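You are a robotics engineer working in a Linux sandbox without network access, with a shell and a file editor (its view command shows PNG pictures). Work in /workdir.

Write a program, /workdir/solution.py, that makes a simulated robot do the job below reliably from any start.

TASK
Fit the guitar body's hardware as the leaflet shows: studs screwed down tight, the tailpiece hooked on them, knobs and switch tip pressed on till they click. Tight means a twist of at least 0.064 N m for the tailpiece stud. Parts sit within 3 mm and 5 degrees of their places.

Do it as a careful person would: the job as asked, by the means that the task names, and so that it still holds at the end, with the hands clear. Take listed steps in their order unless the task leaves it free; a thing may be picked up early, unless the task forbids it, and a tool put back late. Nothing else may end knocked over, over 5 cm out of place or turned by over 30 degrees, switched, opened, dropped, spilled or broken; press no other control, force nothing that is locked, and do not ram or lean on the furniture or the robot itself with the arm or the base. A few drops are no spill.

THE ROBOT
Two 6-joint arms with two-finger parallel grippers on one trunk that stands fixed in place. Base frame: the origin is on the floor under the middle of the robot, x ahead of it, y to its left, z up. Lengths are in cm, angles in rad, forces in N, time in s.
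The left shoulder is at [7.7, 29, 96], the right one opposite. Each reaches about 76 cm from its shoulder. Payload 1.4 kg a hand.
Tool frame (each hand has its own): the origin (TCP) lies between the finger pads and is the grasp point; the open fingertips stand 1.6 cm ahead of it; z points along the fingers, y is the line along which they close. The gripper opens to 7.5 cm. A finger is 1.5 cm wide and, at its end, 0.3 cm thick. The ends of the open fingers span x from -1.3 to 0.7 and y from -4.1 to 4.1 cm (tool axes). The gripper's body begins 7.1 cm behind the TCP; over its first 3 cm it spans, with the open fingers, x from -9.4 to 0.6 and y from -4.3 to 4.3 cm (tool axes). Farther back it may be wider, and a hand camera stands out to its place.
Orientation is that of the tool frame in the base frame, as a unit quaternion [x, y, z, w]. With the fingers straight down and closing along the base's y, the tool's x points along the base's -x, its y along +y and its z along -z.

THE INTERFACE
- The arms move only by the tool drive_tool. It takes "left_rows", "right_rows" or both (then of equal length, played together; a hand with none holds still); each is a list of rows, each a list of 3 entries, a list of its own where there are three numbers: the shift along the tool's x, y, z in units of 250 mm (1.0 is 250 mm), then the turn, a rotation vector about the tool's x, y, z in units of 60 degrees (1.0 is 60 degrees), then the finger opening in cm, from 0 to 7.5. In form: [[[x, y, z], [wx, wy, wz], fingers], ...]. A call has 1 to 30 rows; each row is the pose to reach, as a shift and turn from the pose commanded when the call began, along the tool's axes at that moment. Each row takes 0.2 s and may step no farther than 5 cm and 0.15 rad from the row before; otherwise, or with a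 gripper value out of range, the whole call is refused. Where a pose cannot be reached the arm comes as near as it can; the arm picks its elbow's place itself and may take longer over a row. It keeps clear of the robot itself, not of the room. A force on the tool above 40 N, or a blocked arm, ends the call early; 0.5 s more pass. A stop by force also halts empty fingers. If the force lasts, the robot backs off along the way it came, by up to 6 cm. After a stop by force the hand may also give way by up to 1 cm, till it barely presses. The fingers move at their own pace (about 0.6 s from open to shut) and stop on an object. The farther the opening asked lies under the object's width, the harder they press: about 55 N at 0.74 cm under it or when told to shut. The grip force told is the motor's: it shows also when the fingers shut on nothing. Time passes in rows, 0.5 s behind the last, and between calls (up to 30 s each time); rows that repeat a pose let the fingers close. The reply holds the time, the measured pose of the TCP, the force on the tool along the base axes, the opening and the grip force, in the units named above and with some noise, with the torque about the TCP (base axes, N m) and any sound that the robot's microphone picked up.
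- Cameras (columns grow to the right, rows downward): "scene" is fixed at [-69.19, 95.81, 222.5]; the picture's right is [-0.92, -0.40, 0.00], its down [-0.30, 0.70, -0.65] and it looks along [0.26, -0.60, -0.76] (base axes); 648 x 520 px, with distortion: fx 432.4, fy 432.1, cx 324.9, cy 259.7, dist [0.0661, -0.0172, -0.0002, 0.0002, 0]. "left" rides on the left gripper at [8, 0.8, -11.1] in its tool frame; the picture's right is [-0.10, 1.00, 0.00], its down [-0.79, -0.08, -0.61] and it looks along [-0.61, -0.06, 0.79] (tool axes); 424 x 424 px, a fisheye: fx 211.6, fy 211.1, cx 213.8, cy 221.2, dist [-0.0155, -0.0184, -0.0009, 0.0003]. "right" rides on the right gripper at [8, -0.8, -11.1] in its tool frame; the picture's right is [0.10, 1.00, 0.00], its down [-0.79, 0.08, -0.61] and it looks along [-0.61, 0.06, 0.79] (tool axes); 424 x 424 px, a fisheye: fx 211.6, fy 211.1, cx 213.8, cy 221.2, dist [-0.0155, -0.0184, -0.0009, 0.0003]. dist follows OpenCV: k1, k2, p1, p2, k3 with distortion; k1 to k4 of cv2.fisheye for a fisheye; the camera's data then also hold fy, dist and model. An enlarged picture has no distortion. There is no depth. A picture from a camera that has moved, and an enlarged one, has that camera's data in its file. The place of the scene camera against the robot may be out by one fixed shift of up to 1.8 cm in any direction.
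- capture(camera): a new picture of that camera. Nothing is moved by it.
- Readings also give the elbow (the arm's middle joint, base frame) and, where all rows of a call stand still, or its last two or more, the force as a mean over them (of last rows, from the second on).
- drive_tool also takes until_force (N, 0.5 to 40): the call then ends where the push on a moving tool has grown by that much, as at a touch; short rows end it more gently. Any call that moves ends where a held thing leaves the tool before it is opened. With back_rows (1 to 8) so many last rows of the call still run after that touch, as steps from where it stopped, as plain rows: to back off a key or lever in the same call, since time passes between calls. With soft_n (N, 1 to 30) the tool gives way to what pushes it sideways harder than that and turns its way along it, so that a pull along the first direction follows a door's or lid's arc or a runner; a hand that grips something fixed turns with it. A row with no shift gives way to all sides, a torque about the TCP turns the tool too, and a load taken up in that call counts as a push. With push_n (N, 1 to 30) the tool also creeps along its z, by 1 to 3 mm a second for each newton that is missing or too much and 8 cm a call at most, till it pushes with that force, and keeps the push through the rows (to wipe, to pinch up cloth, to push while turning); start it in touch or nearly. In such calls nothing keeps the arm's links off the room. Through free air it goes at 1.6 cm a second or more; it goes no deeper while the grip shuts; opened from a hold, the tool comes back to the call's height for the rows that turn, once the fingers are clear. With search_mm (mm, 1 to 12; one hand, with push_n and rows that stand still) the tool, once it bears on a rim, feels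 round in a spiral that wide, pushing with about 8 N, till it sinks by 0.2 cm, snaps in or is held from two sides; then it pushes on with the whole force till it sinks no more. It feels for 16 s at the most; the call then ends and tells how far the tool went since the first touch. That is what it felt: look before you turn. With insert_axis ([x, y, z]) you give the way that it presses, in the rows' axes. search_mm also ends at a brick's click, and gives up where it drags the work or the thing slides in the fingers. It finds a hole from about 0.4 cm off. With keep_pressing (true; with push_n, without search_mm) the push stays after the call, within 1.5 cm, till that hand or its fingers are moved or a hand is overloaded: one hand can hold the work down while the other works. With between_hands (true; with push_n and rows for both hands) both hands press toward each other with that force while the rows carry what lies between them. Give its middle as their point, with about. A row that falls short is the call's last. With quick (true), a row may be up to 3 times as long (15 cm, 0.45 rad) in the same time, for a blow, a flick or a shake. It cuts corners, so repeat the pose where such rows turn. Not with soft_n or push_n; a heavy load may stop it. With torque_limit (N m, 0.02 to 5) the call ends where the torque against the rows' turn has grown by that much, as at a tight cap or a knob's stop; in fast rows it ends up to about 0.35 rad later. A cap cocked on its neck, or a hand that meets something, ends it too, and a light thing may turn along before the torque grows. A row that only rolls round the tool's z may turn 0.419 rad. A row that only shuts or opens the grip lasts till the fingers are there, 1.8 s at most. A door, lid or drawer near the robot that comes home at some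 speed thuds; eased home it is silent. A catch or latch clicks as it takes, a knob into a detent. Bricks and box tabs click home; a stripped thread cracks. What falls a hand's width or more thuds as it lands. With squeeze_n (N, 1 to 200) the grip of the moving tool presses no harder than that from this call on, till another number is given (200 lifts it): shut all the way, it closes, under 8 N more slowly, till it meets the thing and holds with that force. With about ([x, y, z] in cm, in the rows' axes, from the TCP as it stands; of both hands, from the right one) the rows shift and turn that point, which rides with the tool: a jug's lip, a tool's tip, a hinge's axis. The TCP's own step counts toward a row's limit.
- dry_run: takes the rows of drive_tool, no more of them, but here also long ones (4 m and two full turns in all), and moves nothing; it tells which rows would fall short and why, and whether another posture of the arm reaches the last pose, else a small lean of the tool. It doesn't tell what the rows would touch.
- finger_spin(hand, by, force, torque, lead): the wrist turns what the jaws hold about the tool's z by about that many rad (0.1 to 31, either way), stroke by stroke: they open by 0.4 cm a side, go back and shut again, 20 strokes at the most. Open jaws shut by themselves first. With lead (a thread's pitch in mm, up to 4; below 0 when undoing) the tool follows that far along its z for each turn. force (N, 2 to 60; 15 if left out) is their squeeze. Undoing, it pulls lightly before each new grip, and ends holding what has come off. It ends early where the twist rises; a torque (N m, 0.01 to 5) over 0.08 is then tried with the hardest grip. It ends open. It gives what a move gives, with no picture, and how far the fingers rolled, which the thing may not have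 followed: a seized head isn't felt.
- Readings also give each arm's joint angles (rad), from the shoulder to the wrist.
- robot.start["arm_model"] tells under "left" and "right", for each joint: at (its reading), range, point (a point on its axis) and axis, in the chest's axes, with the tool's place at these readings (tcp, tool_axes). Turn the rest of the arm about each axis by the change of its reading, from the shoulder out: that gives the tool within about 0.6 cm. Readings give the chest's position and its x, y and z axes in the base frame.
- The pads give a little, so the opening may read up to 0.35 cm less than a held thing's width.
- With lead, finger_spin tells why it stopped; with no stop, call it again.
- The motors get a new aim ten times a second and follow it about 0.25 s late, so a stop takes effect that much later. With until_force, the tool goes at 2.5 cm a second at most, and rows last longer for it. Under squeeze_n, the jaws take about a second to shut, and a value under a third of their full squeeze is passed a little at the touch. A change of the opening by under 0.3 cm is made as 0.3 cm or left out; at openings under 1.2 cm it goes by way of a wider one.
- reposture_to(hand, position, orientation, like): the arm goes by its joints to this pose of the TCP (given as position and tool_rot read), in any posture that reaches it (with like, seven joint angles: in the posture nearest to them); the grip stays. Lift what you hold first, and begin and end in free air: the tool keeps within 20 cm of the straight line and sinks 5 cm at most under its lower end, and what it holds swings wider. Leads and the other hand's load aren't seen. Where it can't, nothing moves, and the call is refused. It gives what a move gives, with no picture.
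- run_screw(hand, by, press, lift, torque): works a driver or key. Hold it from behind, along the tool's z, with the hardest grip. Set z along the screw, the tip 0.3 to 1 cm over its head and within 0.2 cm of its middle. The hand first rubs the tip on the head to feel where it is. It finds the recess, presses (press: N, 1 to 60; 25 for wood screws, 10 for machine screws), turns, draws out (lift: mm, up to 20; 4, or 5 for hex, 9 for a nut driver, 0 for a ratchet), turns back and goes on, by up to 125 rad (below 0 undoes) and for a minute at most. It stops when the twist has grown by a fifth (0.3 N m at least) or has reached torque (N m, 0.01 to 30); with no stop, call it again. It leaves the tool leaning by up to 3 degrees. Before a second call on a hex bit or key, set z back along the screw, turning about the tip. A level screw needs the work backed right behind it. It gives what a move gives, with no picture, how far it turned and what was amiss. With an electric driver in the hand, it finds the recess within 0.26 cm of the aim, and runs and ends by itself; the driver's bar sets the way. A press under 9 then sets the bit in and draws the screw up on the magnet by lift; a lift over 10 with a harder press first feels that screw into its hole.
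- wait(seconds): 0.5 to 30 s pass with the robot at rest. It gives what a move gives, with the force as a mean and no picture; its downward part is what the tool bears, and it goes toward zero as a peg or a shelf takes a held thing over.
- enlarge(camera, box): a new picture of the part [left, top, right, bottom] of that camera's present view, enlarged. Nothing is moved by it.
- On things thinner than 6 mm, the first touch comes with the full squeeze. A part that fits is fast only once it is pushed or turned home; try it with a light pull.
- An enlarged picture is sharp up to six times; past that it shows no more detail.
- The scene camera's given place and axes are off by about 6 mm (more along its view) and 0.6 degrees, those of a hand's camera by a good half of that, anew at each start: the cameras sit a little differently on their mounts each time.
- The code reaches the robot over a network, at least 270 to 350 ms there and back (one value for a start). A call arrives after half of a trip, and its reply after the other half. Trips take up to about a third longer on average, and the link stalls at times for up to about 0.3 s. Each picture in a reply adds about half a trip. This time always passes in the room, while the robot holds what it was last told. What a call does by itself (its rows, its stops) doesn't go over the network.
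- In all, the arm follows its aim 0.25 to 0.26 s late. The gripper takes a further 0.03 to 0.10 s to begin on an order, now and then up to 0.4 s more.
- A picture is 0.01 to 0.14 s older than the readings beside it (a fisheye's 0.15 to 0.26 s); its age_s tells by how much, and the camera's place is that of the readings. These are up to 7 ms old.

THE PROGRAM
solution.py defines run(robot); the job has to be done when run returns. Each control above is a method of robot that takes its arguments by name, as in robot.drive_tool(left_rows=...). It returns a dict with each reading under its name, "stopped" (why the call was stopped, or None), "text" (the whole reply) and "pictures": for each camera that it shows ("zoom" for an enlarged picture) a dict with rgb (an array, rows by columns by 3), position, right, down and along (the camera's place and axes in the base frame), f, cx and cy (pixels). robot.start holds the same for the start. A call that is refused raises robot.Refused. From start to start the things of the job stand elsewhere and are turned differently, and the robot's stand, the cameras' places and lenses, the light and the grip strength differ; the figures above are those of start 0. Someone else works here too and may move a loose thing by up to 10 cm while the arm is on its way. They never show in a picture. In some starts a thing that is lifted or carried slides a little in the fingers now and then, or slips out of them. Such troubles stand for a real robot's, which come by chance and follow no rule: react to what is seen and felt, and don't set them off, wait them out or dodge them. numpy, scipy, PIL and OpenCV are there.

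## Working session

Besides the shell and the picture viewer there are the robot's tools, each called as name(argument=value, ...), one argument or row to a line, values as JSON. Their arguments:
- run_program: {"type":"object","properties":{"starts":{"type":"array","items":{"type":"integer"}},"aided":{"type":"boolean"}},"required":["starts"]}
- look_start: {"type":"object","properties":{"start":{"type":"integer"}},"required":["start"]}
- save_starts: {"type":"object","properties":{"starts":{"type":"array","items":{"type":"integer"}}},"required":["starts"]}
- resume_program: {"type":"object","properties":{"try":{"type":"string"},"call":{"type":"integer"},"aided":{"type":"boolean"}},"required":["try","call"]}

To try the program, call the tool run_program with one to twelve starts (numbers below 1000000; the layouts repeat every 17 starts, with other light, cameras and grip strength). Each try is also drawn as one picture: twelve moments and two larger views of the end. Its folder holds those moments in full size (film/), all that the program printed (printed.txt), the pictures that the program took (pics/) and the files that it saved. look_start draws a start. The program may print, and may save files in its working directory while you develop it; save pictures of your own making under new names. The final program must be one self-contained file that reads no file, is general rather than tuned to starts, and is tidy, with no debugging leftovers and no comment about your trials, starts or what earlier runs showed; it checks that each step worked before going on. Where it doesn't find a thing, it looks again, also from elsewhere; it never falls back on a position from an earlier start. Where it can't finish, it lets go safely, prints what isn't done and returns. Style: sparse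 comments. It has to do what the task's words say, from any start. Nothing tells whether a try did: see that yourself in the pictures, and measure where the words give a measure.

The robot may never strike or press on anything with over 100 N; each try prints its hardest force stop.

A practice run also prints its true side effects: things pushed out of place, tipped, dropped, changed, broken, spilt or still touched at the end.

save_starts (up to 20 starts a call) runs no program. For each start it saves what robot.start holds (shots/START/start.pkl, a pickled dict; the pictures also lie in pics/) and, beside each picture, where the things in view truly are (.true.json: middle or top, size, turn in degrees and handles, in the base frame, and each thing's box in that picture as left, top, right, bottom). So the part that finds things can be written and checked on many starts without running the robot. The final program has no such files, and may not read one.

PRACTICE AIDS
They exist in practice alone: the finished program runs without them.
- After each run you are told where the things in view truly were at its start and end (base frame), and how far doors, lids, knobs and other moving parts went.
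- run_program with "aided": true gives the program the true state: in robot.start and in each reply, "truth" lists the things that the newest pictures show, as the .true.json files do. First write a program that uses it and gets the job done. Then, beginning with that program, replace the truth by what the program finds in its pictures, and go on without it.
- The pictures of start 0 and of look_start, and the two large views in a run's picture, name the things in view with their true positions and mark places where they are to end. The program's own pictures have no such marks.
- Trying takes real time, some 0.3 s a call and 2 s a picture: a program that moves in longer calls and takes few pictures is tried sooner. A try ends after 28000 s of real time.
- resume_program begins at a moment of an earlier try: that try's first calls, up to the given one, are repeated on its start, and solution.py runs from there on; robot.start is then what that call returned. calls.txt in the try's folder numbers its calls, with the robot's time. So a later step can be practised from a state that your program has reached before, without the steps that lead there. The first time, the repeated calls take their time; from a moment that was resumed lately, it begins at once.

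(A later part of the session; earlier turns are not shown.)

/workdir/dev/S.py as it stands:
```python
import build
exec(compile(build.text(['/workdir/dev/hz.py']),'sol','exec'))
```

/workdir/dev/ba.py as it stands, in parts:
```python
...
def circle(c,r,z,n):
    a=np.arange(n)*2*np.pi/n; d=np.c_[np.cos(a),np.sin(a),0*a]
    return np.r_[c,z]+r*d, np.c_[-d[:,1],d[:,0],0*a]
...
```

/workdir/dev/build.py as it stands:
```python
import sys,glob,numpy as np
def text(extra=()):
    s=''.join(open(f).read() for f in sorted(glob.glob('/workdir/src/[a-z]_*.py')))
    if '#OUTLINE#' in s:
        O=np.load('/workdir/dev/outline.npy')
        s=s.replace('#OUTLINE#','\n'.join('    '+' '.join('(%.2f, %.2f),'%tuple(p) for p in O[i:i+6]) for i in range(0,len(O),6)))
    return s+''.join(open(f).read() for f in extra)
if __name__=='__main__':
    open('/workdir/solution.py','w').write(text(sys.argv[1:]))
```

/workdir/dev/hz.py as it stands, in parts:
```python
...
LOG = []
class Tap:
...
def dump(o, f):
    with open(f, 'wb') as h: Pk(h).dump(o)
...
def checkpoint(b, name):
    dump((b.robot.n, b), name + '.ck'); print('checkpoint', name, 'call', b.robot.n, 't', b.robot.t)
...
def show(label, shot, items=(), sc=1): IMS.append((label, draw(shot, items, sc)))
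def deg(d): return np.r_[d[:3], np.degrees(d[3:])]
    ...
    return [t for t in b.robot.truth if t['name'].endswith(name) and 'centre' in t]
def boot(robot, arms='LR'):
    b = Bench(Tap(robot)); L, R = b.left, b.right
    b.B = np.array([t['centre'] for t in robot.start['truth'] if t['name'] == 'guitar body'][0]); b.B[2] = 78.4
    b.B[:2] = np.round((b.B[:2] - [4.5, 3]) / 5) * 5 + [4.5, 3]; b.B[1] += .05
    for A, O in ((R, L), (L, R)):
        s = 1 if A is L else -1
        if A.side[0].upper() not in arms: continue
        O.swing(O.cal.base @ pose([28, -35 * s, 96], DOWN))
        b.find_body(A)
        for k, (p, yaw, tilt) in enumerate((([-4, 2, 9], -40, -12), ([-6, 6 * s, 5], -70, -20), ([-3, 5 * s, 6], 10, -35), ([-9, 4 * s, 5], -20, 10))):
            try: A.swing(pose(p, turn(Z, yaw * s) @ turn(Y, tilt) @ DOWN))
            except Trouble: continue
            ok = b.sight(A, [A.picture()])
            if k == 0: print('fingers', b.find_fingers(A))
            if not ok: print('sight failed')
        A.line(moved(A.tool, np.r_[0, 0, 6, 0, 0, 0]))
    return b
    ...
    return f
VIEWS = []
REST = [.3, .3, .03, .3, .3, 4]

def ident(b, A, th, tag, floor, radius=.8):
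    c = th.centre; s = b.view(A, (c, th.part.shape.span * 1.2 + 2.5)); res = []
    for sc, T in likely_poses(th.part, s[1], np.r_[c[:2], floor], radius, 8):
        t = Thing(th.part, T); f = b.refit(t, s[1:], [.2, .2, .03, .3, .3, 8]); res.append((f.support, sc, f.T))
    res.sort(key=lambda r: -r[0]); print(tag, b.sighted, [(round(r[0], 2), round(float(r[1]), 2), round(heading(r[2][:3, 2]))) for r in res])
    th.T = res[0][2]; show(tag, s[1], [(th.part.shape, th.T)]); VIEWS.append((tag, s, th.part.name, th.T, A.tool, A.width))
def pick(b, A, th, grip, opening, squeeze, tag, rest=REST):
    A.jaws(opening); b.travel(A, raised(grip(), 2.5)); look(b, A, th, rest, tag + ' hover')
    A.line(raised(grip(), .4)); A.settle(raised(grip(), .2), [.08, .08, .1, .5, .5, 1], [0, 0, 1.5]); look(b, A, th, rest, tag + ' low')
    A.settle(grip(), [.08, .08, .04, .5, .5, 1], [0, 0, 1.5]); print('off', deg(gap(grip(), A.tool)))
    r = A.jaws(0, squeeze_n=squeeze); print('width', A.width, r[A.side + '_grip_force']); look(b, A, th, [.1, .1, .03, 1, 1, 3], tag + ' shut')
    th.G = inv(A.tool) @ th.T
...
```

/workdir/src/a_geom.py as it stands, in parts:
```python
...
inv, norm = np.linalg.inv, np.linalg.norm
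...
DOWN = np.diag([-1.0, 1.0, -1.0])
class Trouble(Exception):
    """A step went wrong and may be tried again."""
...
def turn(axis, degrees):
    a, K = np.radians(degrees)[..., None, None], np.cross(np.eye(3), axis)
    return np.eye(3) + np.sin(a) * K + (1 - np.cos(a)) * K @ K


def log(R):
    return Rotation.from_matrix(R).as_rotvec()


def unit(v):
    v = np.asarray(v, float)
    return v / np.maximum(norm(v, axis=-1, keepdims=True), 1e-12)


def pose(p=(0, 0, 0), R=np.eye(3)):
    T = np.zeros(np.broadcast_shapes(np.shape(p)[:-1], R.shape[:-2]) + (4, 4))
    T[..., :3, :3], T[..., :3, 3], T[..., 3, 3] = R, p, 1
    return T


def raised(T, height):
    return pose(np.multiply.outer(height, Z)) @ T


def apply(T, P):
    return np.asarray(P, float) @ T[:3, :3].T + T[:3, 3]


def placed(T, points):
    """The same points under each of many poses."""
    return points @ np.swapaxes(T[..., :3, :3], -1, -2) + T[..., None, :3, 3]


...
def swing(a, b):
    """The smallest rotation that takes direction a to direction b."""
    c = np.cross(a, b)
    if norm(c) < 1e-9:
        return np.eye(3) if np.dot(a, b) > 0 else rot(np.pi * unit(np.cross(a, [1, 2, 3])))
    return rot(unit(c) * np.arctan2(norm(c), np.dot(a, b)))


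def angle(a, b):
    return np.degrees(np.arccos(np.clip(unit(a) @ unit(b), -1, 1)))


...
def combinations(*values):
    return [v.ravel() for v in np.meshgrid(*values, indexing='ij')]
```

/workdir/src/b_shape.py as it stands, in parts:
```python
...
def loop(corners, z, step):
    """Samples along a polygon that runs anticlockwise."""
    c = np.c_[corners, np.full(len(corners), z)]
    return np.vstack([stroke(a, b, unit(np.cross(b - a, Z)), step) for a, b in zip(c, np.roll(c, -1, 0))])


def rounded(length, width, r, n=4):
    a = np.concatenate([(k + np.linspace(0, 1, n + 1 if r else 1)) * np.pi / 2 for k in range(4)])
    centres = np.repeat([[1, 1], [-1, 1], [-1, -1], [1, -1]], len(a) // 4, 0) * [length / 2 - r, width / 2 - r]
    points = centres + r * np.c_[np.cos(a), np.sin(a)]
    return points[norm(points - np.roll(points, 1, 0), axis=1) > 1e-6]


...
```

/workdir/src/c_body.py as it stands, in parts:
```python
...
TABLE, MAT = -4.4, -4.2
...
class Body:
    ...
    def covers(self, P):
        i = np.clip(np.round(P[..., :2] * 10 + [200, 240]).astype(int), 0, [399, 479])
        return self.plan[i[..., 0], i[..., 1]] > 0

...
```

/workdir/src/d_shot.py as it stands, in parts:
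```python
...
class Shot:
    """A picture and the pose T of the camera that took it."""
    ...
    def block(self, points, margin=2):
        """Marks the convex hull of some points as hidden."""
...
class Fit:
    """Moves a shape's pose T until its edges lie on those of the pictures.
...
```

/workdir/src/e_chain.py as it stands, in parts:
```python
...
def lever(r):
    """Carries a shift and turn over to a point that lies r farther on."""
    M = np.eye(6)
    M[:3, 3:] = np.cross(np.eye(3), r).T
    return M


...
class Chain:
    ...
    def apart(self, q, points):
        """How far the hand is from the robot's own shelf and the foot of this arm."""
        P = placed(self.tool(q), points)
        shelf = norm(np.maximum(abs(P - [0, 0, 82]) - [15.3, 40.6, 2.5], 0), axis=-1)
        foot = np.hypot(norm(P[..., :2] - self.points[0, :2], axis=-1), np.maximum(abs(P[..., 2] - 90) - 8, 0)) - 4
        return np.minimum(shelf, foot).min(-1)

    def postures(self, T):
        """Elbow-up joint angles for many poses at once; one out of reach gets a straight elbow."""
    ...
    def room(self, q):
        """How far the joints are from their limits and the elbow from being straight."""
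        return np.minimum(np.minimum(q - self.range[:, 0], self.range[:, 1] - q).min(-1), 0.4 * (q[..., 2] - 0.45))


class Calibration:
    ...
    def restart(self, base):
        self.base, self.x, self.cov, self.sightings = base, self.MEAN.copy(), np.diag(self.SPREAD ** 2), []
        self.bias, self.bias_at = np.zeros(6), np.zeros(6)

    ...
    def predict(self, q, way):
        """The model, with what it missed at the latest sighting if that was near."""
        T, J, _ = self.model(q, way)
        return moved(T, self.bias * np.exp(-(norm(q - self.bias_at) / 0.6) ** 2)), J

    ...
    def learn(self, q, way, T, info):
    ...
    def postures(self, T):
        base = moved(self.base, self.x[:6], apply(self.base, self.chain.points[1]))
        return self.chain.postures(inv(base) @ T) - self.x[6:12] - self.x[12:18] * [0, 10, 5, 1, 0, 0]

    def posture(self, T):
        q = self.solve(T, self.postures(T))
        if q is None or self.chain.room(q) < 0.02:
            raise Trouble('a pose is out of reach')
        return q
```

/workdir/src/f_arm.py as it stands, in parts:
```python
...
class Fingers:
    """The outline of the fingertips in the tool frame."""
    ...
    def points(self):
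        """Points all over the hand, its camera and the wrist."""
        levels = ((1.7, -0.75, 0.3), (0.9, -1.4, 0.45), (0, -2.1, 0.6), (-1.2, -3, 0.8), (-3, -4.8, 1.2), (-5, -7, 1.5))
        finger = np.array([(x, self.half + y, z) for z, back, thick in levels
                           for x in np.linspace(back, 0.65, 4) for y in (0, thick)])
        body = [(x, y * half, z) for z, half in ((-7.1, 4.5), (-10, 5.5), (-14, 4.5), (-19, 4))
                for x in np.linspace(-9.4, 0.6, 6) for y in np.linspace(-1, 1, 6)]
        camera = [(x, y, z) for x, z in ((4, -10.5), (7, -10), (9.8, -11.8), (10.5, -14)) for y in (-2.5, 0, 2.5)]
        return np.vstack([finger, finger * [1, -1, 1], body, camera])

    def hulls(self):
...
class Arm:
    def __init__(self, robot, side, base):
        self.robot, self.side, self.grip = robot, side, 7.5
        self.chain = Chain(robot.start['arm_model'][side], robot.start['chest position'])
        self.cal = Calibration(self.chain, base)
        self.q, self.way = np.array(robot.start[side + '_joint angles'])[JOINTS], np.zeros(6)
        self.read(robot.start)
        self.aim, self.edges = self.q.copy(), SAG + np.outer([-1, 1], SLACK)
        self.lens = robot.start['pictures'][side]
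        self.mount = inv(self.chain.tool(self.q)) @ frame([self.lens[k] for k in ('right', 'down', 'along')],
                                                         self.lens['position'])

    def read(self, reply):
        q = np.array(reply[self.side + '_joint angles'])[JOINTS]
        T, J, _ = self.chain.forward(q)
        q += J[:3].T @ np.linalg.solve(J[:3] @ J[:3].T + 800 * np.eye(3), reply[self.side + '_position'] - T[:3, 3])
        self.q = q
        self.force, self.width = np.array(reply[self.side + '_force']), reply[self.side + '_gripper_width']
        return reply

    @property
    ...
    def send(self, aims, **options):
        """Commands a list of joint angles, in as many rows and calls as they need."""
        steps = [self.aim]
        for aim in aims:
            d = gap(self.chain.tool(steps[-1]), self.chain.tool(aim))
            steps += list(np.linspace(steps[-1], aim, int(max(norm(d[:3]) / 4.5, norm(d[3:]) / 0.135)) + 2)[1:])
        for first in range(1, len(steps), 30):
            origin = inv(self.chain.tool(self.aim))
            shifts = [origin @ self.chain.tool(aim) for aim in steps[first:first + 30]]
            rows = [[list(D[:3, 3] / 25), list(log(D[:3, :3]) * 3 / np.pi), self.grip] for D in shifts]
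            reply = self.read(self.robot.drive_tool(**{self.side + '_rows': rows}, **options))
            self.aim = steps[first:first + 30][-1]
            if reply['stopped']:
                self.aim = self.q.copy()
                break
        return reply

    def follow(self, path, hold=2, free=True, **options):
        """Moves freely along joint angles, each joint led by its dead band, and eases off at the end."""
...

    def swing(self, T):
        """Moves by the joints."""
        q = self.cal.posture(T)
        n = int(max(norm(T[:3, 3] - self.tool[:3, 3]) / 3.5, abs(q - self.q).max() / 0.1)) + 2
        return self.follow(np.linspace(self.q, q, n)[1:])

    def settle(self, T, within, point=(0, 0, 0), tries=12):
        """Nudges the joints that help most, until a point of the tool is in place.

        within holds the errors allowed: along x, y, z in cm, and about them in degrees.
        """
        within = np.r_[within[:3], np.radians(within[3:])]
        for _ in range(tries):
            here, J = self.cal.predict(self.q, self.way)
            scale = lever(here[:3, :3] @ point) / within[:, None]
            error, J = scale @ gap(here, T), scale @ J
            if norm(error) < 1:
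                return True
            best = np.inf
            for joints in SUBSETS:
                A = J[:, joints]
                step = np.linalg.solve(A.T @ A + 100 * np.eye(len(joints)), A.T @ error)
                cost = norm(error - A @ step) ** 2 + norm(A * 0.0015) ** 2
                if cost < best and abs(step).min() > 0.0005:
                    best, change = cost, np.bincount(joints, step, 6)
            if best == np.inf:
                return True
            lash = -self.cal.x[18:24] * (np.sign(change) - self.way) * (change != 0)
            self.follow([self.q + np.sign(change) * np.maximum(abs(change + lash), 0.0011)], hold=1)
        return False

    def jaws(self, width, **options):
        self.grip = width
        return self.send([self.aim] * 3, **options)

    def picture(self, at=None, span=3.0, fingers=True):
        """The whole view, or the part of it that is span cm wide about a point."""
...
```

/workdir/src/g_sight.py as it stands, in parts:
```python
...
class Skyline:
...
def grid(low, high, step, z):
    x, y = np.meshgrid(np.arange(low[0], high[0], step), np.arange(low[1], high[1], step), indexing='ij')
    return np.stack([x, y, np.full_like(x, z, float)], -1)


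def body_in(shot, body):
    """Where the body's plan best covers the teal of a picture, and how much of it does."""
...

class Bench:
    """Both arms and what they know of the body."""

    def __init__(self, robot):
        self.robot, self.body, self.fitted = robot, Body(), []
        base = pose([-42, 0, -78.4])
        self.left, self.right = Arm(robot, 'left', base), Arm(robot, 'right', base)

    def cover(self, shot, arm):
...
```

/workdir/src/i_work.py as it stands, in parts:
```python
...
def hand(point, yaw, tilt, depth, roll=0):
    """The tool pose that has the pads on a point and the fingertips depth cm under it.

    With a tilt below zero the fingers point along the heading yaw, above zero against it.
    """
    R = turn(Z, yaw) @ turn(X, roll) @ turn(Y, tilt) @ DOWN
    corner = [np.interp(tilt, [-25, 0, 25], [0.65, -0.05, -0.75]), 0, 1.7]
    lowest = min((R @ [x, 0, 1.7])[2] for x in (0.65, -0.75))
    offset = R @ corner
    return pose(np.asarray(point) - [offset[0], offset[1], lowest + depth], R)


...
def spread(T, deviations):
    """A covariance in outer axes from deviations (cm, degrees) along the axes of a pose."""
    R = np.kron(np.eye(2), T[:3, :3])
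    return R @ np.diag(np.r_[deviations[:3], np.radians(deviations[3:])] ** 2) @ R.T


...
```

```bash
cd /workdir; python3 - <<'EOF'
def sub(f,a,b):
    s=open(f).read(); assert a in s,(f,a); open(f,'w').write(s.replace(a,b))
sub('src/f_arm.py','''        levels = ((1.7, -0.75, 0.3), (0.9, -1.4, 0.45), (0, -2.1, 0.6), (-1.2, -3, 0.8), (-3, -4.8, 1.2), (-5, -7, 1.5))
        finger = np.array([(x, self.half + y, z) for z, back, thick in levels
                           for x in np.linspace(back, 0.65, 4) for y in (0, thick)])
        body = [(x, y * half, z) for z, half in ((-7.1, 4.5), (-10, 5.5), (-14, 4.5), (-19, 4))
                for x in np.linspace(-9.4, 0.6, 6) for y in np.linspace(-1, 1, 6)]
        camera = [(x, y, z) for x, z in ((4, -10.5), (7, -10), (9.8, -11.8), (10.5, -14)) for y in (-2.5, 0, 2.5)]
        return np.vstack([finger, finger * [1, -1, 1], body, camera])
''','''        z = np.array([1.7, 1.3, 0.9, 0.45, 0, -0.6, -1.2, -2, -2.8, -3.6, -4.4, -5.2, -6])
        back, thick = np.interp(z, [-7.1, -1.2, 1.7], [-9.4, -3, -0.75]), np.interp(z, [-6, -1.2, 1.7], [1.6, 0.8, 0.3])
        finger = np.vstack([np.c_[x + 0 * z, self.half + y * thick, z] for x in (back, 0.65) for y in (0, 1)]
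                           + [(x, self.half + y, 1.7) for x in (-0.3, 0.2) for y in (0, 0.3)])
        body = [loop(rounded(10, width, 0) - [4.4, 0], z, step)[:, 0] for z, width, step in
                ((-7.1, 9, 1.2), (-10, 11, 1.5), (-14, 9, 4), (-19, 8, 4), (-26, 8, 4))]
        camera = [(x, y, z) for x, z in ((4, -10.5), (7, -10), (8.5, -10.8), (9.8, -11.8), (10.5, -14))
                  for y in np.linspace(-2.5, 2.5, 5)]
        return np.vstack([finger, finger * [1, -1, 1], camera] + body)
''')
sub('src/f_arm.py','''        self.robot, self.side, self.grip = robot, side, 7.5
''','''        self.robot, self.side, self.grip, self.held, self.heard = robot, side, 7.5, None, ''
''')
sub('src/f_arm.py','''        self.force, self.width = np.array(reply[self.side + '_force']), reply[self.side + '_gripper_width']
''','''        self.force, self.width = np.array(reply[self.side + '_force']), reply[self.side + '_gripper_width']
        self.heard += str(reply.get('heard') or '')
''')
sub('src/f_arm.py','''            if reply['stopped']:
                self.aim = self.q.copy()
                break
        return reply
''','''            if 'out of reach' in reply['text']:
                self.rest()
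                raise Trouble('the %s arm fell short' % self.side)
            if reply['stopped']:
                self.aim = self.q.copy()
                break
        return reply

    def rest(self):
        """Makes the pose that the arm has the commanded one."""
        T, self.aim = self.chain.tool(self.q), self.q.copy()
        try:
            self.read(self.robot.reposture_to(hand=self.side, position=list(T[:3, 3]), like=list(np.insert(self.q, 2, 0)),
                                              orientation=list(Rotation.from_matrix(T[:3, :3]).as_quat())))
        except self.robot.Refused:
            pass
''')
# swing goes: travel replaces it
s=open('src/f_arm.py').read(); i=s.index('    def swing(self, T):'); j=s.index('    def settle('); open('src/f_arm.py','w').write(s[:i]+s[j:])
s=open('src/g_sight.py').read(); i=s.index('class Bench:'); open('src/g_sight.py','w').write(s[:i].rstrip()+'\n\n\n')
EOF
cat > src/i_relief.py <<'EOF'
# ---------------------------------------------------------------- room to move

class Thing:
    """A part somewhere on the bench, or in a hand that holds it at the pose G."""

    def __init__(self, part, T):
        self.part, self.arm, self.G, self.fitted, self.T = part, None, None, False, T

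    @property
    def T(self):
        return self.arm.tool @ self.G if self.arm else self.place

    @T.setter
    def T(self, T):
        self.place = T
        if self.arm:
            self.G = inv(self.arm.tool) @ T

    @property
    def centre(self):
        return self.part.centre(self.T)

    @property
    def points(self):
        return apply(self.T, self.part.shape.points)


class Relief:
    """A height map of the bench. The leaflet rises behind it, and other work may lie at its ends."""

    LOW, STEP = np.array([-40, -64]), 0.1

    def __init__(self, height, back=18):
        self.height, self.back, self.maps = height, back, {}

    @classmethod
    def bare(cls, body):
        P = grid(cls.LOW, -cls.LOW, cls.STEP, 0)
        height = np.where(body.covers(P), 0, np.where((abs(P[..., :2]) < [16, 20]).all(-1), MAT, TABLE))
        return cls(height.astype(np.float32))

    def plus(self, solids):
        other = Relief(self.height.copy(), self.back)
        for points in solids:
            for z in np.unique(np.ceil(points[:, 2] * 10 - 0.2) / 10):
                hull = cv2.convexHull(self.cell(points[points[:, 2] > z - 0.081])[:, ::-1].astype(np.int32))
                x, y, w, h = cv2.boundingRect(hull)
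                part = other.height[y:y + h, x:x + w]
                mask = cv2.fillConvexPoly(np.zeros((h, w), np.uint8), hull - [x, y], 1) > 0
                part[mask] = np.maximum(part[mask], z)
        return other

    def cluttered(self, free):
        """With the unknown at the bench's ends, and the leaflet as near as it can be, given a free spot."""
        clutter = np.ones(self.height.shape, np.uint8)
        clutter[:, self.cell(np.array([0, -40]))[1]:self.cell(np.array([0, 42]))[1]] = 0
        cv2.circle(clutter, self.cell(free)[::-1].tolist(), round(6 / self.STEP), 0, -1)
        return Relief(np.where(clutter, np.maximum(self.height, TABLE + 3), self.height), max(18, free[0] + 3))

    def cell(self, P):
        return np.clip(np.round((P[..., :2] - self.LOW) / self.STEP).astype(int), 0, np.array(self.height.shape) - 1)

    def at(self, P, within=0):
        """The greatest height within some cm of each point."""
        if within not in self.maps:
            n = 2 * round(within / self.STEP) + 1
            self.maps[within] = cv2.dilate(self.height, cv2.getStructuringElement(cv2.MORPH_ELLIPSE, (n, n)))
        i = self.cell(P)
        return self.maps[within][i[..., 0], i[..., 1]]

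    def clearance(self, P, within):
        leaflet = np.minimum(TABLE + 2 * (P[..., 0] + within - self.back), 23)
        return P[..., 2] - np.maximum(self.at(P, within), leaflet)

    def hides(self, P, eye):
        points = P[..., None, :] + unit(eye - P)[..., None, :] * np.geomspace(0.1, 7, 14)[:, None]
        return (self.at(points) > points[..., 2] + 0.08).any(-1)


class Among:
    """A shape at about the pose T, without the edges that its surroundings hide."""

    def __init__(self, shape, T, relief):
        self.shape, self.T, self.relief = shape, T, relief

    def edges(self, eye):
        samples = self.shape.edges(eye)
        return samples[~self.relief.hides(apply(self.T, samples[:, 0]), apply(self.T, eye))]


def pinch(value, least, enough):
    """A cost that is infinite under the least value, one at it and nothing from enough on."""
    return np.where(value < least, np.inf, np.clip((enough - value) / (enough - least), 0, 1) ** 2)


def facing(yaw, tilt, roll=0):
    """With a tilt below zero the fingers point along the heading yaw, above zero against it."""
    return turn(Z, yaw) @ turn(X, roll) @ turn(Y, tilt) @ DOWN


def spread(T, deviations):
    """A covariance in outer axes from deviations (cm, degrees) along the axes of a pose."""
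    R = np.kron(np.eye(2), T[:3, :3])
    return R @ np.diag(np.r_[deviations[:3], np.radians(deviations[3:])] ** 2) @ R.T


EOF
cat > src/j_bench.py <<'EOF'
class Bench:
    """Both arms, what they know of the bench, and how they get about over it."""

    def __init__(self, robot):
        self.robot, self.body, self.things = robot, Body(), []
        self.ground = Relief.bare(self.body)
        self.left, self.right = self.arms = [Arm(robot, side, pose([-42, 0, -78.4])) for side in ('left', 'right')]

    def other(self, arm):
        return self.right if arm is self.left else self.left

    def relief(self, but=None):
        solids = [shape.points + np.r_[at, 0] for at, shape in self.body.fittings]
        for thing in self.things:
            if thing is not but and not thing.arm:
                solids += [apply(thing.T, solid.points) for solid in getattr(thing.part.shape, 'solids', [thing.part.shape])]
        return self.ground.plus(solids)

    def strain(self, arm, poses, opening, relief):
        """How awkward each tool pose is for an arm: infinite where the arm can't safely take it."""
        H, points = poses.reshape(-1, 4, 4), Fingers(opening).points()
        q = arm.cal.postures(H)
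        cost = 2 * pinch(np.minimum(arm.chain.room(q), arm.chain.room(arm.cal.postures(raised(H, 2.5))) + 0.02), 0.06, 0.3)
        tips, back = points[:, 2] > -0.1, norm(points - 1.7 * Z, axis=1)
        for i in np.array_split(np.flatnonzero(cost < np.inf), 1 + len(H) // 4000):
            P, camera = placed(H[i], points), H[i] @ arm.mount
            cost[i] += 2 * pinch(arm.chain.apart(q[i], points[::3]), 3.1, 5)
            cost[i] += 2 * pinch((relief.clearance(P[:, ~tips], 0.7) / back[~tips]).min(1, initial=1), 0.03, 0.12)
            for within, price in ((0.15, np.inf), (0.35, 1.5), (0.7, 0.5)):
                cost[i] += np.where(relief.clearance(P[:, tips], within).min(1, initial=1) < 0.02, price, 0)
            C = unit(placed(inv(camera), self.body.rim[::6]))
            seen = (C[..., 2] > 0.35) & (C[..., 1] < 0.55 * abs(C[..., 0]) - 0.1)
            cost[i] += 1.5 * pinch(seen.mean(1), 0, 0.35)
        return cost.reshape(poses.shape[:-2])

    def travel(self, arm, T, margin=1.5):
        """Moves by the joints, lifted as far as it takes to pass over everything."""
        goal, points = arm.cal.posture(T), Fingers(arm.width).points()
        if arm.held:
            points = np.vstack([points, apply(arm.held.G, arm.held.part.shape.points)])
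        relief = self.relief().cluttered(max(T[:3, 3], arm.tool[:3, 3], key=lambda p: p[0]))
        n = int(max(norm(T[:3, 3] - arm.tool[:3, 3]) / 3, abs(goal - arm.q).max() / 0.1)) + 2
        path = np.linspace(arm.q, goal, n)
        poses = np.array([arm.cal.predict(q, 0)[0] for q in path])
        lift = np.clip(margin - relief.clearance(placed(poses, points), 1.2).min(1), 0, 10)
        lift = np.maximum(lift, np.maximum(np.r_[lift[1:], 0], np.r_[0, lift[:-1]]))
        lift = np.minimum(np.maximum.accumulate(lift), np.maximum.accumulate(lift[::-1])[::-1])
        up, down = np.arange(0, lift[0] - 0.3, 2.5), np.arange(0, lift[-1] - 0.3, 2.5)[::-1]
        i = np.r_[np.zeros(len(up), int), np.arange(n), np.full(len(down), n - 1)]
        shift = np.outer(np.r_[up, lift, down], Z)
        for _ in range(4):
            way = path[i] + arm.cal.postures(pose(shift) @ poses[i]) - arm.cal.postures(poses[i])
            way = np.clip(way, arm.chain.range[:, 0] + [0.03, 0.03, 0.35, 0.03, 0.03, 0.03], arm.chain.range[:, 1] - 0.03)
            shift[:, 0] += np.maximum(3.3 - arm.chain.apart(way, points), 0)
        arm.follow(np.vstack([way[1:-1], goal]))

    def use(self, arm):
        """Clears the way for an arm and, the first time, lets it find its bearings."""
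        other = self.other(arm)
        q = other.chain.postures(pose([25, 50 if other is self.left else -50, 98], DOWN))
        if abs(q - other.q).max() > 0.1:
            self.travel(other, other.cal.predict(q, 0)[0], 4)
        if not arm.cal.sightings:
            self.calibrate(arm)

    def viewpoint(self, arm, point, distance, off=20, avoid=()):
        """An easy pose that has a point in clear view, off degrees from the fingers' direction."""
        R = facing(*combinations(range(-180, 180, 15), range(-48, 31, 6), (-20, 0, 20)))
        rays = R @ turn(Y, -off) @ Z
        H = pose(point - distance * rays - R @ arm.mount[:3, 3], R)
        relief = self.relief().cluttered(point)
        cost = self.strain(arm, raised(H, -1), arm.width, relief) + 4 * (1 + rays[:, 2]) + 0.5 * abs(R[:, 2, 1])
        cost += 4 * relief.hides(point + 0.3 * Z + 0 * rays, point - distance * rays)
        cost += 0.1 * norm(arm.cal.postures(H) - arm.q, axis=1)
        for eye in avoid:
            cost += 4 * pinch(angle(-rays, eye - point), 0, 35)
        if cost.min() == np.inf:
            raise Trouble('a spot is out of sight')
        return H[cost.argmin()]

    def view(self, arm, *targets):
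        """The whole view and close-ups of (point, span), with their poses put right by the body."""
        shots = [arm.picture()] + [arm.picture(point, span) for point, span in targets]
        self.sight(arm, shots)
        return shots

    def sight(self, arm, shots):
        """Corrects the arm's calibration, and the pictures' poses, by the body's edges in them."""
        tool, doubt = arm.tool, arm.cal.doubt(arm.q, arm.way)
        corners = np.vstack([lever(np.array([x, y, 0]) - tool[:3, 3])[:2] for x in (-9, 9) for y in (-12, 12)])
        reach = 2.5 * np.sqrt(np.diag(corners @ doubt @ corners.T).max())
        masked, T = copy.deepcopy(shots), np.eye(4)
        for shot in masked:
            for thing in self.things:
                if not (thing.fitted and thing.part.round):
                    shot.block(thing.points)
        if reach > 0.9:
            T = Fit(Skyline(self.body), T, masked[:1], doubt, np.geomspace(min(reach, 4), 0.4, 5), tool[:3, 3], Shot.teal).T
        fit = Fit(self.body, T, masked, doubt, np.geomspace(np.clip(reach, 0.3, 0.7), 0.08, 4), tool[:3, 3], mean=np.eye(4))
        note('sight', arm, fit, masked)
        self.sighted = fit.support > 0.35
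        if self.sighted:
            arm.cal.learn(arm.q, arm.way, inv(fit.T) @ tool, fit.info)
            for shot in shots:
                shot.T = arm.camera
        return self.sighted

    def find_body(self, arm):
        side = 1 if arm is self.left else -1
        for x, y in ((37, 9), (31, 4), (43, 18), (26, -2), (30, 20)):
            q = arm.chain.postures(pose([x, y * side, 96], facing(5 - 40 * side, -4)))
            arm.follow(np.linspace(arm.q, q, 2 + int(abs(q - arm.q).max() / 0.08))[1:])
            shot = arm.picture()
            share, T = body_in(shot, self.body)
            if share > 0.3:
                arm.cal.restart(inv(T) @ arm.cal.base)
                if not self.other(arm).cal.sightings:
                    self.other(arm).cal.restart(arm.cal.base)
                shot.T = arm.camera
                if self.sight(arm, [shot]):
                    return
        raise Trouble('the body is not in sight')

    def find_fingers(self, arm):
        """Finds where the camera truly sits on the hand."""
        tool = arm.tool
        shots = [arm.picture(apply(tool, [0, side * 3.9, 0.3]), 4.2, fingers=False) for side in (-1, 1)]
        fit = Fit(Fingers(arm.width), tool, shots, [0.5, 0.3, 0.6] + [0.005] * 3, np.geomspace(0.7, 0.03, 8),
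                  arm.camera[:3, 3], lambda shot: -100 * np.log(shot.rgb[..., 1] + 10))
        note('fingers', arm, fit, shots)
        if fit.support > 0.5:
            arm.mount = inv(fit.T) @ tool @ arm.mount
            arm.cal.sightings = [(q, way, T @ inv(tool) @ fit.T, W) for q, way, T, W in arm.cal.sightings]
            arm.cal.learn(*arm.cal.sightings[-1])
        return fit.support > 0.5

    def calibrate(self, arm):
        arm.jaws(7.5)
        self.find_body(arm)
        side, found = 1 if arm is self.left else -1, False
        for p, yaw, tilt in (([-4, 2, 9], -40, -12), ([-6, 6 * side, 5], -70, -20), ([-3, 5 * side, 6], 10, -35),
                             ([-9, 4 * side, 5], -20, 10), ([-8, 8 * side, 6], 30, -25)):
            H = pose(p, facing(yaw * side, tilt))
            if arm.chain.room(arm.cal.postures(H)) > 0.1 and arm.chain.apart(arm.cal.postures(H), Fingers(7.5).points()) > 4:
                self.travel(arm, H, 3)
                self.view(arm)
                found = found or self.find_fingers(arm)


EOF
rm src/i_work.py
python3 - <<'EOF'
def sub(f,a,b):
    s=open(f).read(); assert a in s,(f,a); open(f,'w').write(s.replace(a,b))
sub('/workdir/src/a_geom.py','np.clip(unit(a) @ unit(b), -1, 1)','np.clip((unit(a) * unit(b)).sum(-1), -1, 1)')
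s=open('/workdir/dev/hz.py').read()
i=s.index('def boot(')
open('/workdir/dev/hz_old.py','w').write(s)
s=s[:i]+'''
VIEWS = []
NOTES = {}
def note(kind, *a):
    if kind in NOTES: NOTES[kind](*a)
def _sight(arm, fit, shots):
    print('      sight %s %.2f n=%d' % (arm.side[0], fit.support, fit.count), np.round(deg(fit.x), 2))
def _fingers(arm, fit, shots): print('      fingers %s %.2f' % (arm.side[0], fit.support), np.round(deg(fit.x), 2))
NOTES.update(sight=_sight, fingers=_fingers)
def body_at(tr):
    B = np.array([t['centre'] for t in tr if t['name'] == 'guitar body'][0]); B[2] = 78.4
    B[:2] = np.round((B[:2] - [4.5, 3]) / 5) * 5 + [4.5, 3]; B[1] += .05
    return B
'''
open('/workdir/dev/hz.py','w').write(s)
EOF
cat > dev/e30.py <<'EOF'
@guarded
def run(robot):
    b=Bench(Tap(robot)); t0=time.time(); out=[]; seen={}
    for A,spots in ((b.left,((-10,28),(5,28),(19,25))),(b.right,((-10,-33),(6,-33),(21,-29)))):
        b.use(A); print('calibrated',A.side,b.robot.n,b.robot.t,round(time.time()-t0))
        for x,y in spots:
            p=np.array([x,y,TABLE])
            try: H=b.viewpoint(A,p,27,8); b.travel(A,H)
            except Trouble as e: print('TROUBLE',e); continue
            s=b.view(A,(p,28)); out.append((A.side,p,s,b.sighted,b.robot.truth))
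            print(p,'eye',s[0].eye,'tilt',angle(H[:3,2],-Z).round(),b.robot.t)
            show('%d,%d'%(x,y),s[0],[(b.body,np.eye(4))]); show('z',s[1],[(b.body,np.eye(4))])
    for o in out:
        for s in o[2]: s.rgb=s.rgb.astype(np.float16); s.seen=s.seen.astype(np.uint8)
    dump((robot.start['truth'],out),'scan.pkl'); checkpoint(b,'scan'); LOG.clear(); print('real',time.time()-t0)
EOF
python3 dev/build.py dev/hz.py dev/e30.py; cd dev; python3 -c "from S import *"
```

```text
(no output)
```

run_program(
  starts=[0,11],
  aided=true,
)

```text
start 0: the program ran to its end; ended at 88 s after 46 calls; force stops 0; side effects: none; picture: runs/032_start0/film.png
truly, at the start (base frame, cm): soapbar pickup middle [58.9, -27.5, 75.1], turned -95.0 degrees; soapbar pickup middle [61.4, -33.4, 75.1], turned 89.0 degrees; tailpiece middle [58.6, 30.5, 77.0], turned -89.0 degrees; bridge middle [58.6, 35.8, 76.9], turned -89.0 degrees; tailpiece stud middle [34.5, 29.4, 74.6], turned 113.0 degrees; control knob middle [45.4, -26.2, 75.8], turned 41.0 degrees; control knob middle [39.5, -32.6, 75.8], turned -110.0 degrees; guitar body middle [49.5, 3.0, 77.3], turned -90.0 degrees; bass ukulele neck middle [39.0, -64.5, 75.4], turned -90.0 degrees; knob board middle [39.4, -26.4, 74.8], turned -99.0 degrees; parts board middle [52.1, 33.2, 75.1], turned -89.0 degrees
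truly, at the end (base frame, cm): soapbar pickup middle [58.9, -27.5, 75.1], turned -95.0 degrees; soapbar pickup middle [61.4, -33.4, 75.1], turned 89.0 degrees; tailpiece middle [58.6, 30.5, 77.0], turned -89.0 degrees; bridge middle [58.6, 35.8, 76.9], turned -89.0 degrees; tailpiece stud middle [34.5, 29.4, 74.6], turned 113.0 degrees; tailpiece stud middle [47.4, 24.2, 74.6], turned 54.0 degrees; control knob middle [45.4, -26.2, 75.8], turned 41.0 degrees; control knob middle [74.2, -24.2, 74.8], turned -144.0 degrees; control knob middle [39.5, -32.6, 75.8], turned -110.0 degrees; switch tip middle [40.7, -26.5, 75.4], turned 64.0 degrees; purple power lead middle [38.7, 57.5, 74.3]; knob board middle [39.4, -26.4, 74.8], turned -99.0 degrees; purple power plug middle [48.5, 53.5, 74.6], turned -90.0 degrees; purple power plug middle [48.5, 61.5, 74.6], turned -90.0 degrees; orange patch plug middle [48.6, 68.5, 74.7], turned -90.0 degrees; parts board middle [52.1, 33.2, 75.1], turned -89.0 degrees
      sight l 0.73 n=408 [ -0.24   3.76   0.17  -3.5   -4.41 -12.59]
      sight l 0.73 n=519 [-0.92 -0.97  0.03 -1.7   0.89 -0.01]
      fingers l 0.77 [-0.3   0.05  0.38 -0.03  0.24 -0.06]
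      sight l 0.71 n=409 [-0.1   0.09  0.18 -0.28 -0.01 -0.17]
      sight l 0.72 n=427 [ 0.01 -0.15  0.25 -0.98 -0.03 -0.09]
      sight l 0.80 n=319 [-0.05 -0.01 -0.    0.   -0.04  0.02]
      sight l 0.70 n=379 [ 0.12  0.02  0.1  -0.21 -0.29  0.06]
calibrated left 16 31.2 23
      sight l 0.70 n=388 [ 0.17  0.05  0.05  0.35 -0.11 -0.41]
[-10.   28.   -4.4] eye [-10.612  27.396  22.709] tilt 6.0 35.3
      sight l 0.78 n=222 [ 0.06  0.32  0.11  0.31 -0.36  0.1 ]
[ 5.  28.  -4.4] eye [ 2.549 31.592 21.743] tilt 18.0 40.7
      sight l 0.93 n=62 [ 0.08  0.02 -0.02  0.04 -0.01  0.09]
[19.  25.  -4.4] eye [10.345 21.513 21.265] tilt 21.0 44.6
      sight r 0.70 n=412 [ 0.65  0.47  0.4   1.13 -0.16  1.24]
      sight r 0.69 n=361 [-0.55  0.74  0.02  0.43  1.5   0.  ]
      fingers r 0.81 [ 0.35 -0.62  0.33  0.36  0.25 -0.05]
      sight r 0.68 n=400 [-0.02  0.17  0.09  0.26 -0.03  0.24]
      sight r 0.69 n=396 [ 0.05 -0.14  0.08  0.07  0.02 -0.03]
calibrated right 37 73.5 50
      sight r 0.90 n=73 [-0.1  -0.49  0.05 -0.03  0.01  0.24]
[-10.  -33.   -4.4] eye [-10.106 -31.651  22.385] tilt 6.0 78.3
      sight r 0.71 n=151 [ 0.02 -0.16  0.34 -0.35 -0.67 -0.23]
[  6.  -33.   -4.4] eye [  3.497 -36.79   22.014] tilt 18.0 82.9
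      sight r 0.88 n=39 [-0.01 -0.08 -0.05 -0.14  0.04 -0.03]
[ 21.  -29.   -4.4] eye [ 11.765 -28.215  21.312] tilt 23.0 86.8
checkpoint scan call 46 t 86.8
real 59.77181887626648

start 11: the program ran to its end; ended at 94 s after 48 calls; force stops 0; side effects: none; picture: runs/032_start11/film.png
truly, at the start (base frame, cm): soapbar pickup middle [55.5, -17.7, 75.1], turned 6.0 degrees; soapbar pickup middle [37.7, -24.2, 75.1], turned -178.0 degrees; tailpiece middle [41.5, 34.1, 77.0], turned -90.0 degrees; bridge middle [41.5, 39.5, 76.9], turned -90.0 degrees; tailpiece stud middle [50.7, 34.8, 74.6], turned 44.0 degrees; tailpiece stud middle [17.8, 31.2, 74.6], turned 106.0 degrees; control knob middle [24.4, -14.3, 75.8], turned -116.0 degrees; control knob middle [49.8, -16.0, 74.8], turned -32.0 degrees; control knob middle [45.1, -27.1, 74.8], turned -1.0 degrees; switch tip middle [24.5, -28.7, 74.4], turned -142.0 degrees; bass ukulele neck middle [24.0, -59.5, 75.4], turned -90.0 degrees; guitar body middle [34.5, 8.0, 77.3], turned -90.0 degrees; knob board middle [26.4, -19.2, 74.8], turned -91.0 degrees; parts board middle [35.0, 37.0, 75.1], turned -90.0 degrees
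truly, at the end (base frame, cm): soapbar pickup middle [55.5, -17.7, 75.1], turned 6.0 degrees; soapbar pickup middle [37.7, -24.2, 75.1], turned -178.0 degrees; tailpiece middle [41.5, 34.1, 77.0], turned -90.0 degrees; bridge middle [41.5, 39.5, 76.9], turned -90.0 degrees; tailpiece stud middle [50.7, 34.8, 74.6], turned 44.0 degrees; tailpiece stud middle [17.8, 31.2, 74.6], turned 106.0 degrees; control knob middle [24.4, -14.3, 75.8], turned -116.0 degrees; control knob middle [49.8, -16.0, 74.8], turned -32.0 degrees; control knob middle [45.1, -27.1, 74.8], turned -1.0 degrees; switch tip middle [24.5, -28.7, 74.4], turned -142.0 degrees; purple power plug middle [33.5, 58.5, 74.6], turned -90.0 degrees; purple power lead middle [23.7, 62.5, 74.3]; parts board middle [35.0, 37.0, 75.1], turned -90.0 degrees; purple power plug middle [33.5, 66.5, 74.6], turned -90.0 degrees; knob board middle [26.4, -19.2, 74.8], turned -91.0 degrees; orange patch plug middle [33.6, 73.5, 74.7], turned -90.0 degrees
      sight l 0.62 n=551 [-1.84 -0.73 -0.44  1.24 -3.8   3.38]
      sight l 0.62 n=507 [-0.18 -0.31  0.09  0.14 -0.33 -0.08]
      fingers l 0.76 [-0.23  0.12 -0.28 -0.14 -0.04 -0.29]
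      sight l 0.63 n=384 [-0.13 -0.15 -0.05  0.15 -0.04  0.04]
      sight l 0.67 n=325 [-0.24  0.03  0.12 -0.08  0.07 -0.02]
      sight l 0.64 n=385 [ 0.17  0.08  0.03 -0.33  0.15  0.23]
calibrated left 14 25.7 18
      sight l 0.60 n=427 [ 0.01  0.1   0.06  0.24 -0.07 -0.06]
[-10.   28.   -4.4] eye [-10.798  27.238  22.53 ] tilt 6.0 30.6
      sight l 0.67 n=338 [-0.04  0.03  0.06  0.15 -0.1  -0.14]
[ 5.  28.  -4.4] eye [ 1.419 26.833 22.44 ] tilt 0.0 34.8
      sight l 0.67 n=304 [-0.1   0.16 -0.05  0.05 -0.1   0.12]
[19.  25.  -4.4] eye [18.139 26.385 22.639] tilt 12.0 41.2
      sight r 0.76 n=490 [ 1.33  1.26 -0.14 -0.92  3.11  1.79]
      sight r 0.70 n=437 [-1.08 -0.17  0.31  0.52 -0.1   0.02]
      fingers r 0.83 [-0.24  0.09  0.16  0.1  -0.34  0.07]
      sight r 0.72 n=330 [ 0.16  0.24 -0.1  -0.1   0.23  0.  ]
      sight r 0.71 n=405 [ 0.18  0.08  0.07  0.2  -0.15  0.23]
      sight r 0.79 n=276 [-0.23 -0.32  0.09 -0.53  0.41  0.  ]
      sight r 0.74 n=386 [ 0.09  0.05  0.06  0.24 -0.09  0.06]
calibrated right 39 79.5 54
      sight r 0.78 n=227 [ 0.17  0.24  0.14 -0.24 -0.25  0.16]
[-10.  -33.   -4.4] eye [-10.604 -32.511  22.713] tilt 6.0 84.2
      sight r 0.87 n=55 [ 0.    0.12  0.06  0.02 -0.35  0.01]
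[  6.  -33.   -4.4] eye [  5.411 -34.93   22.413] tilt 12.0 88.7
      sight r 0.81 n=114 [-0.07 -0.06  0.19  0.14 -0.35 -0.07]
[ 21.  -29.   -4.4] eye [ 19.129 -36.23   21.766] tilt 24.0 93.1
checkpoint scan call 48 t 93.1
real 64.65740919113159
```

```bash
cd /workdir; python3 - <<'EOF'
s=open('dev/e30.py').read()
s=s.replace("out=[];","out=[]; NOTES['sight']=lambda a,f,s: print('%.2f'%f.support,end=' '); NOTES['fingers']=lambda a,f,s: print('F%.2f'%f.support,end=' ');")
s=s.replace("; print('calibrated',A.side,b.robot.n,b.robot.t,round(time.time()-t0))","").replace("            print(p,'eye',s[0].eye,'tilt',angle(H[:3,2],-Z).round(),b.robot.t)\n","")
open('dev/e30.py','w').write(s)
EOF
python3 dev/build.py dev/hz.py dev/e30.py
```

```text
(no output)
```

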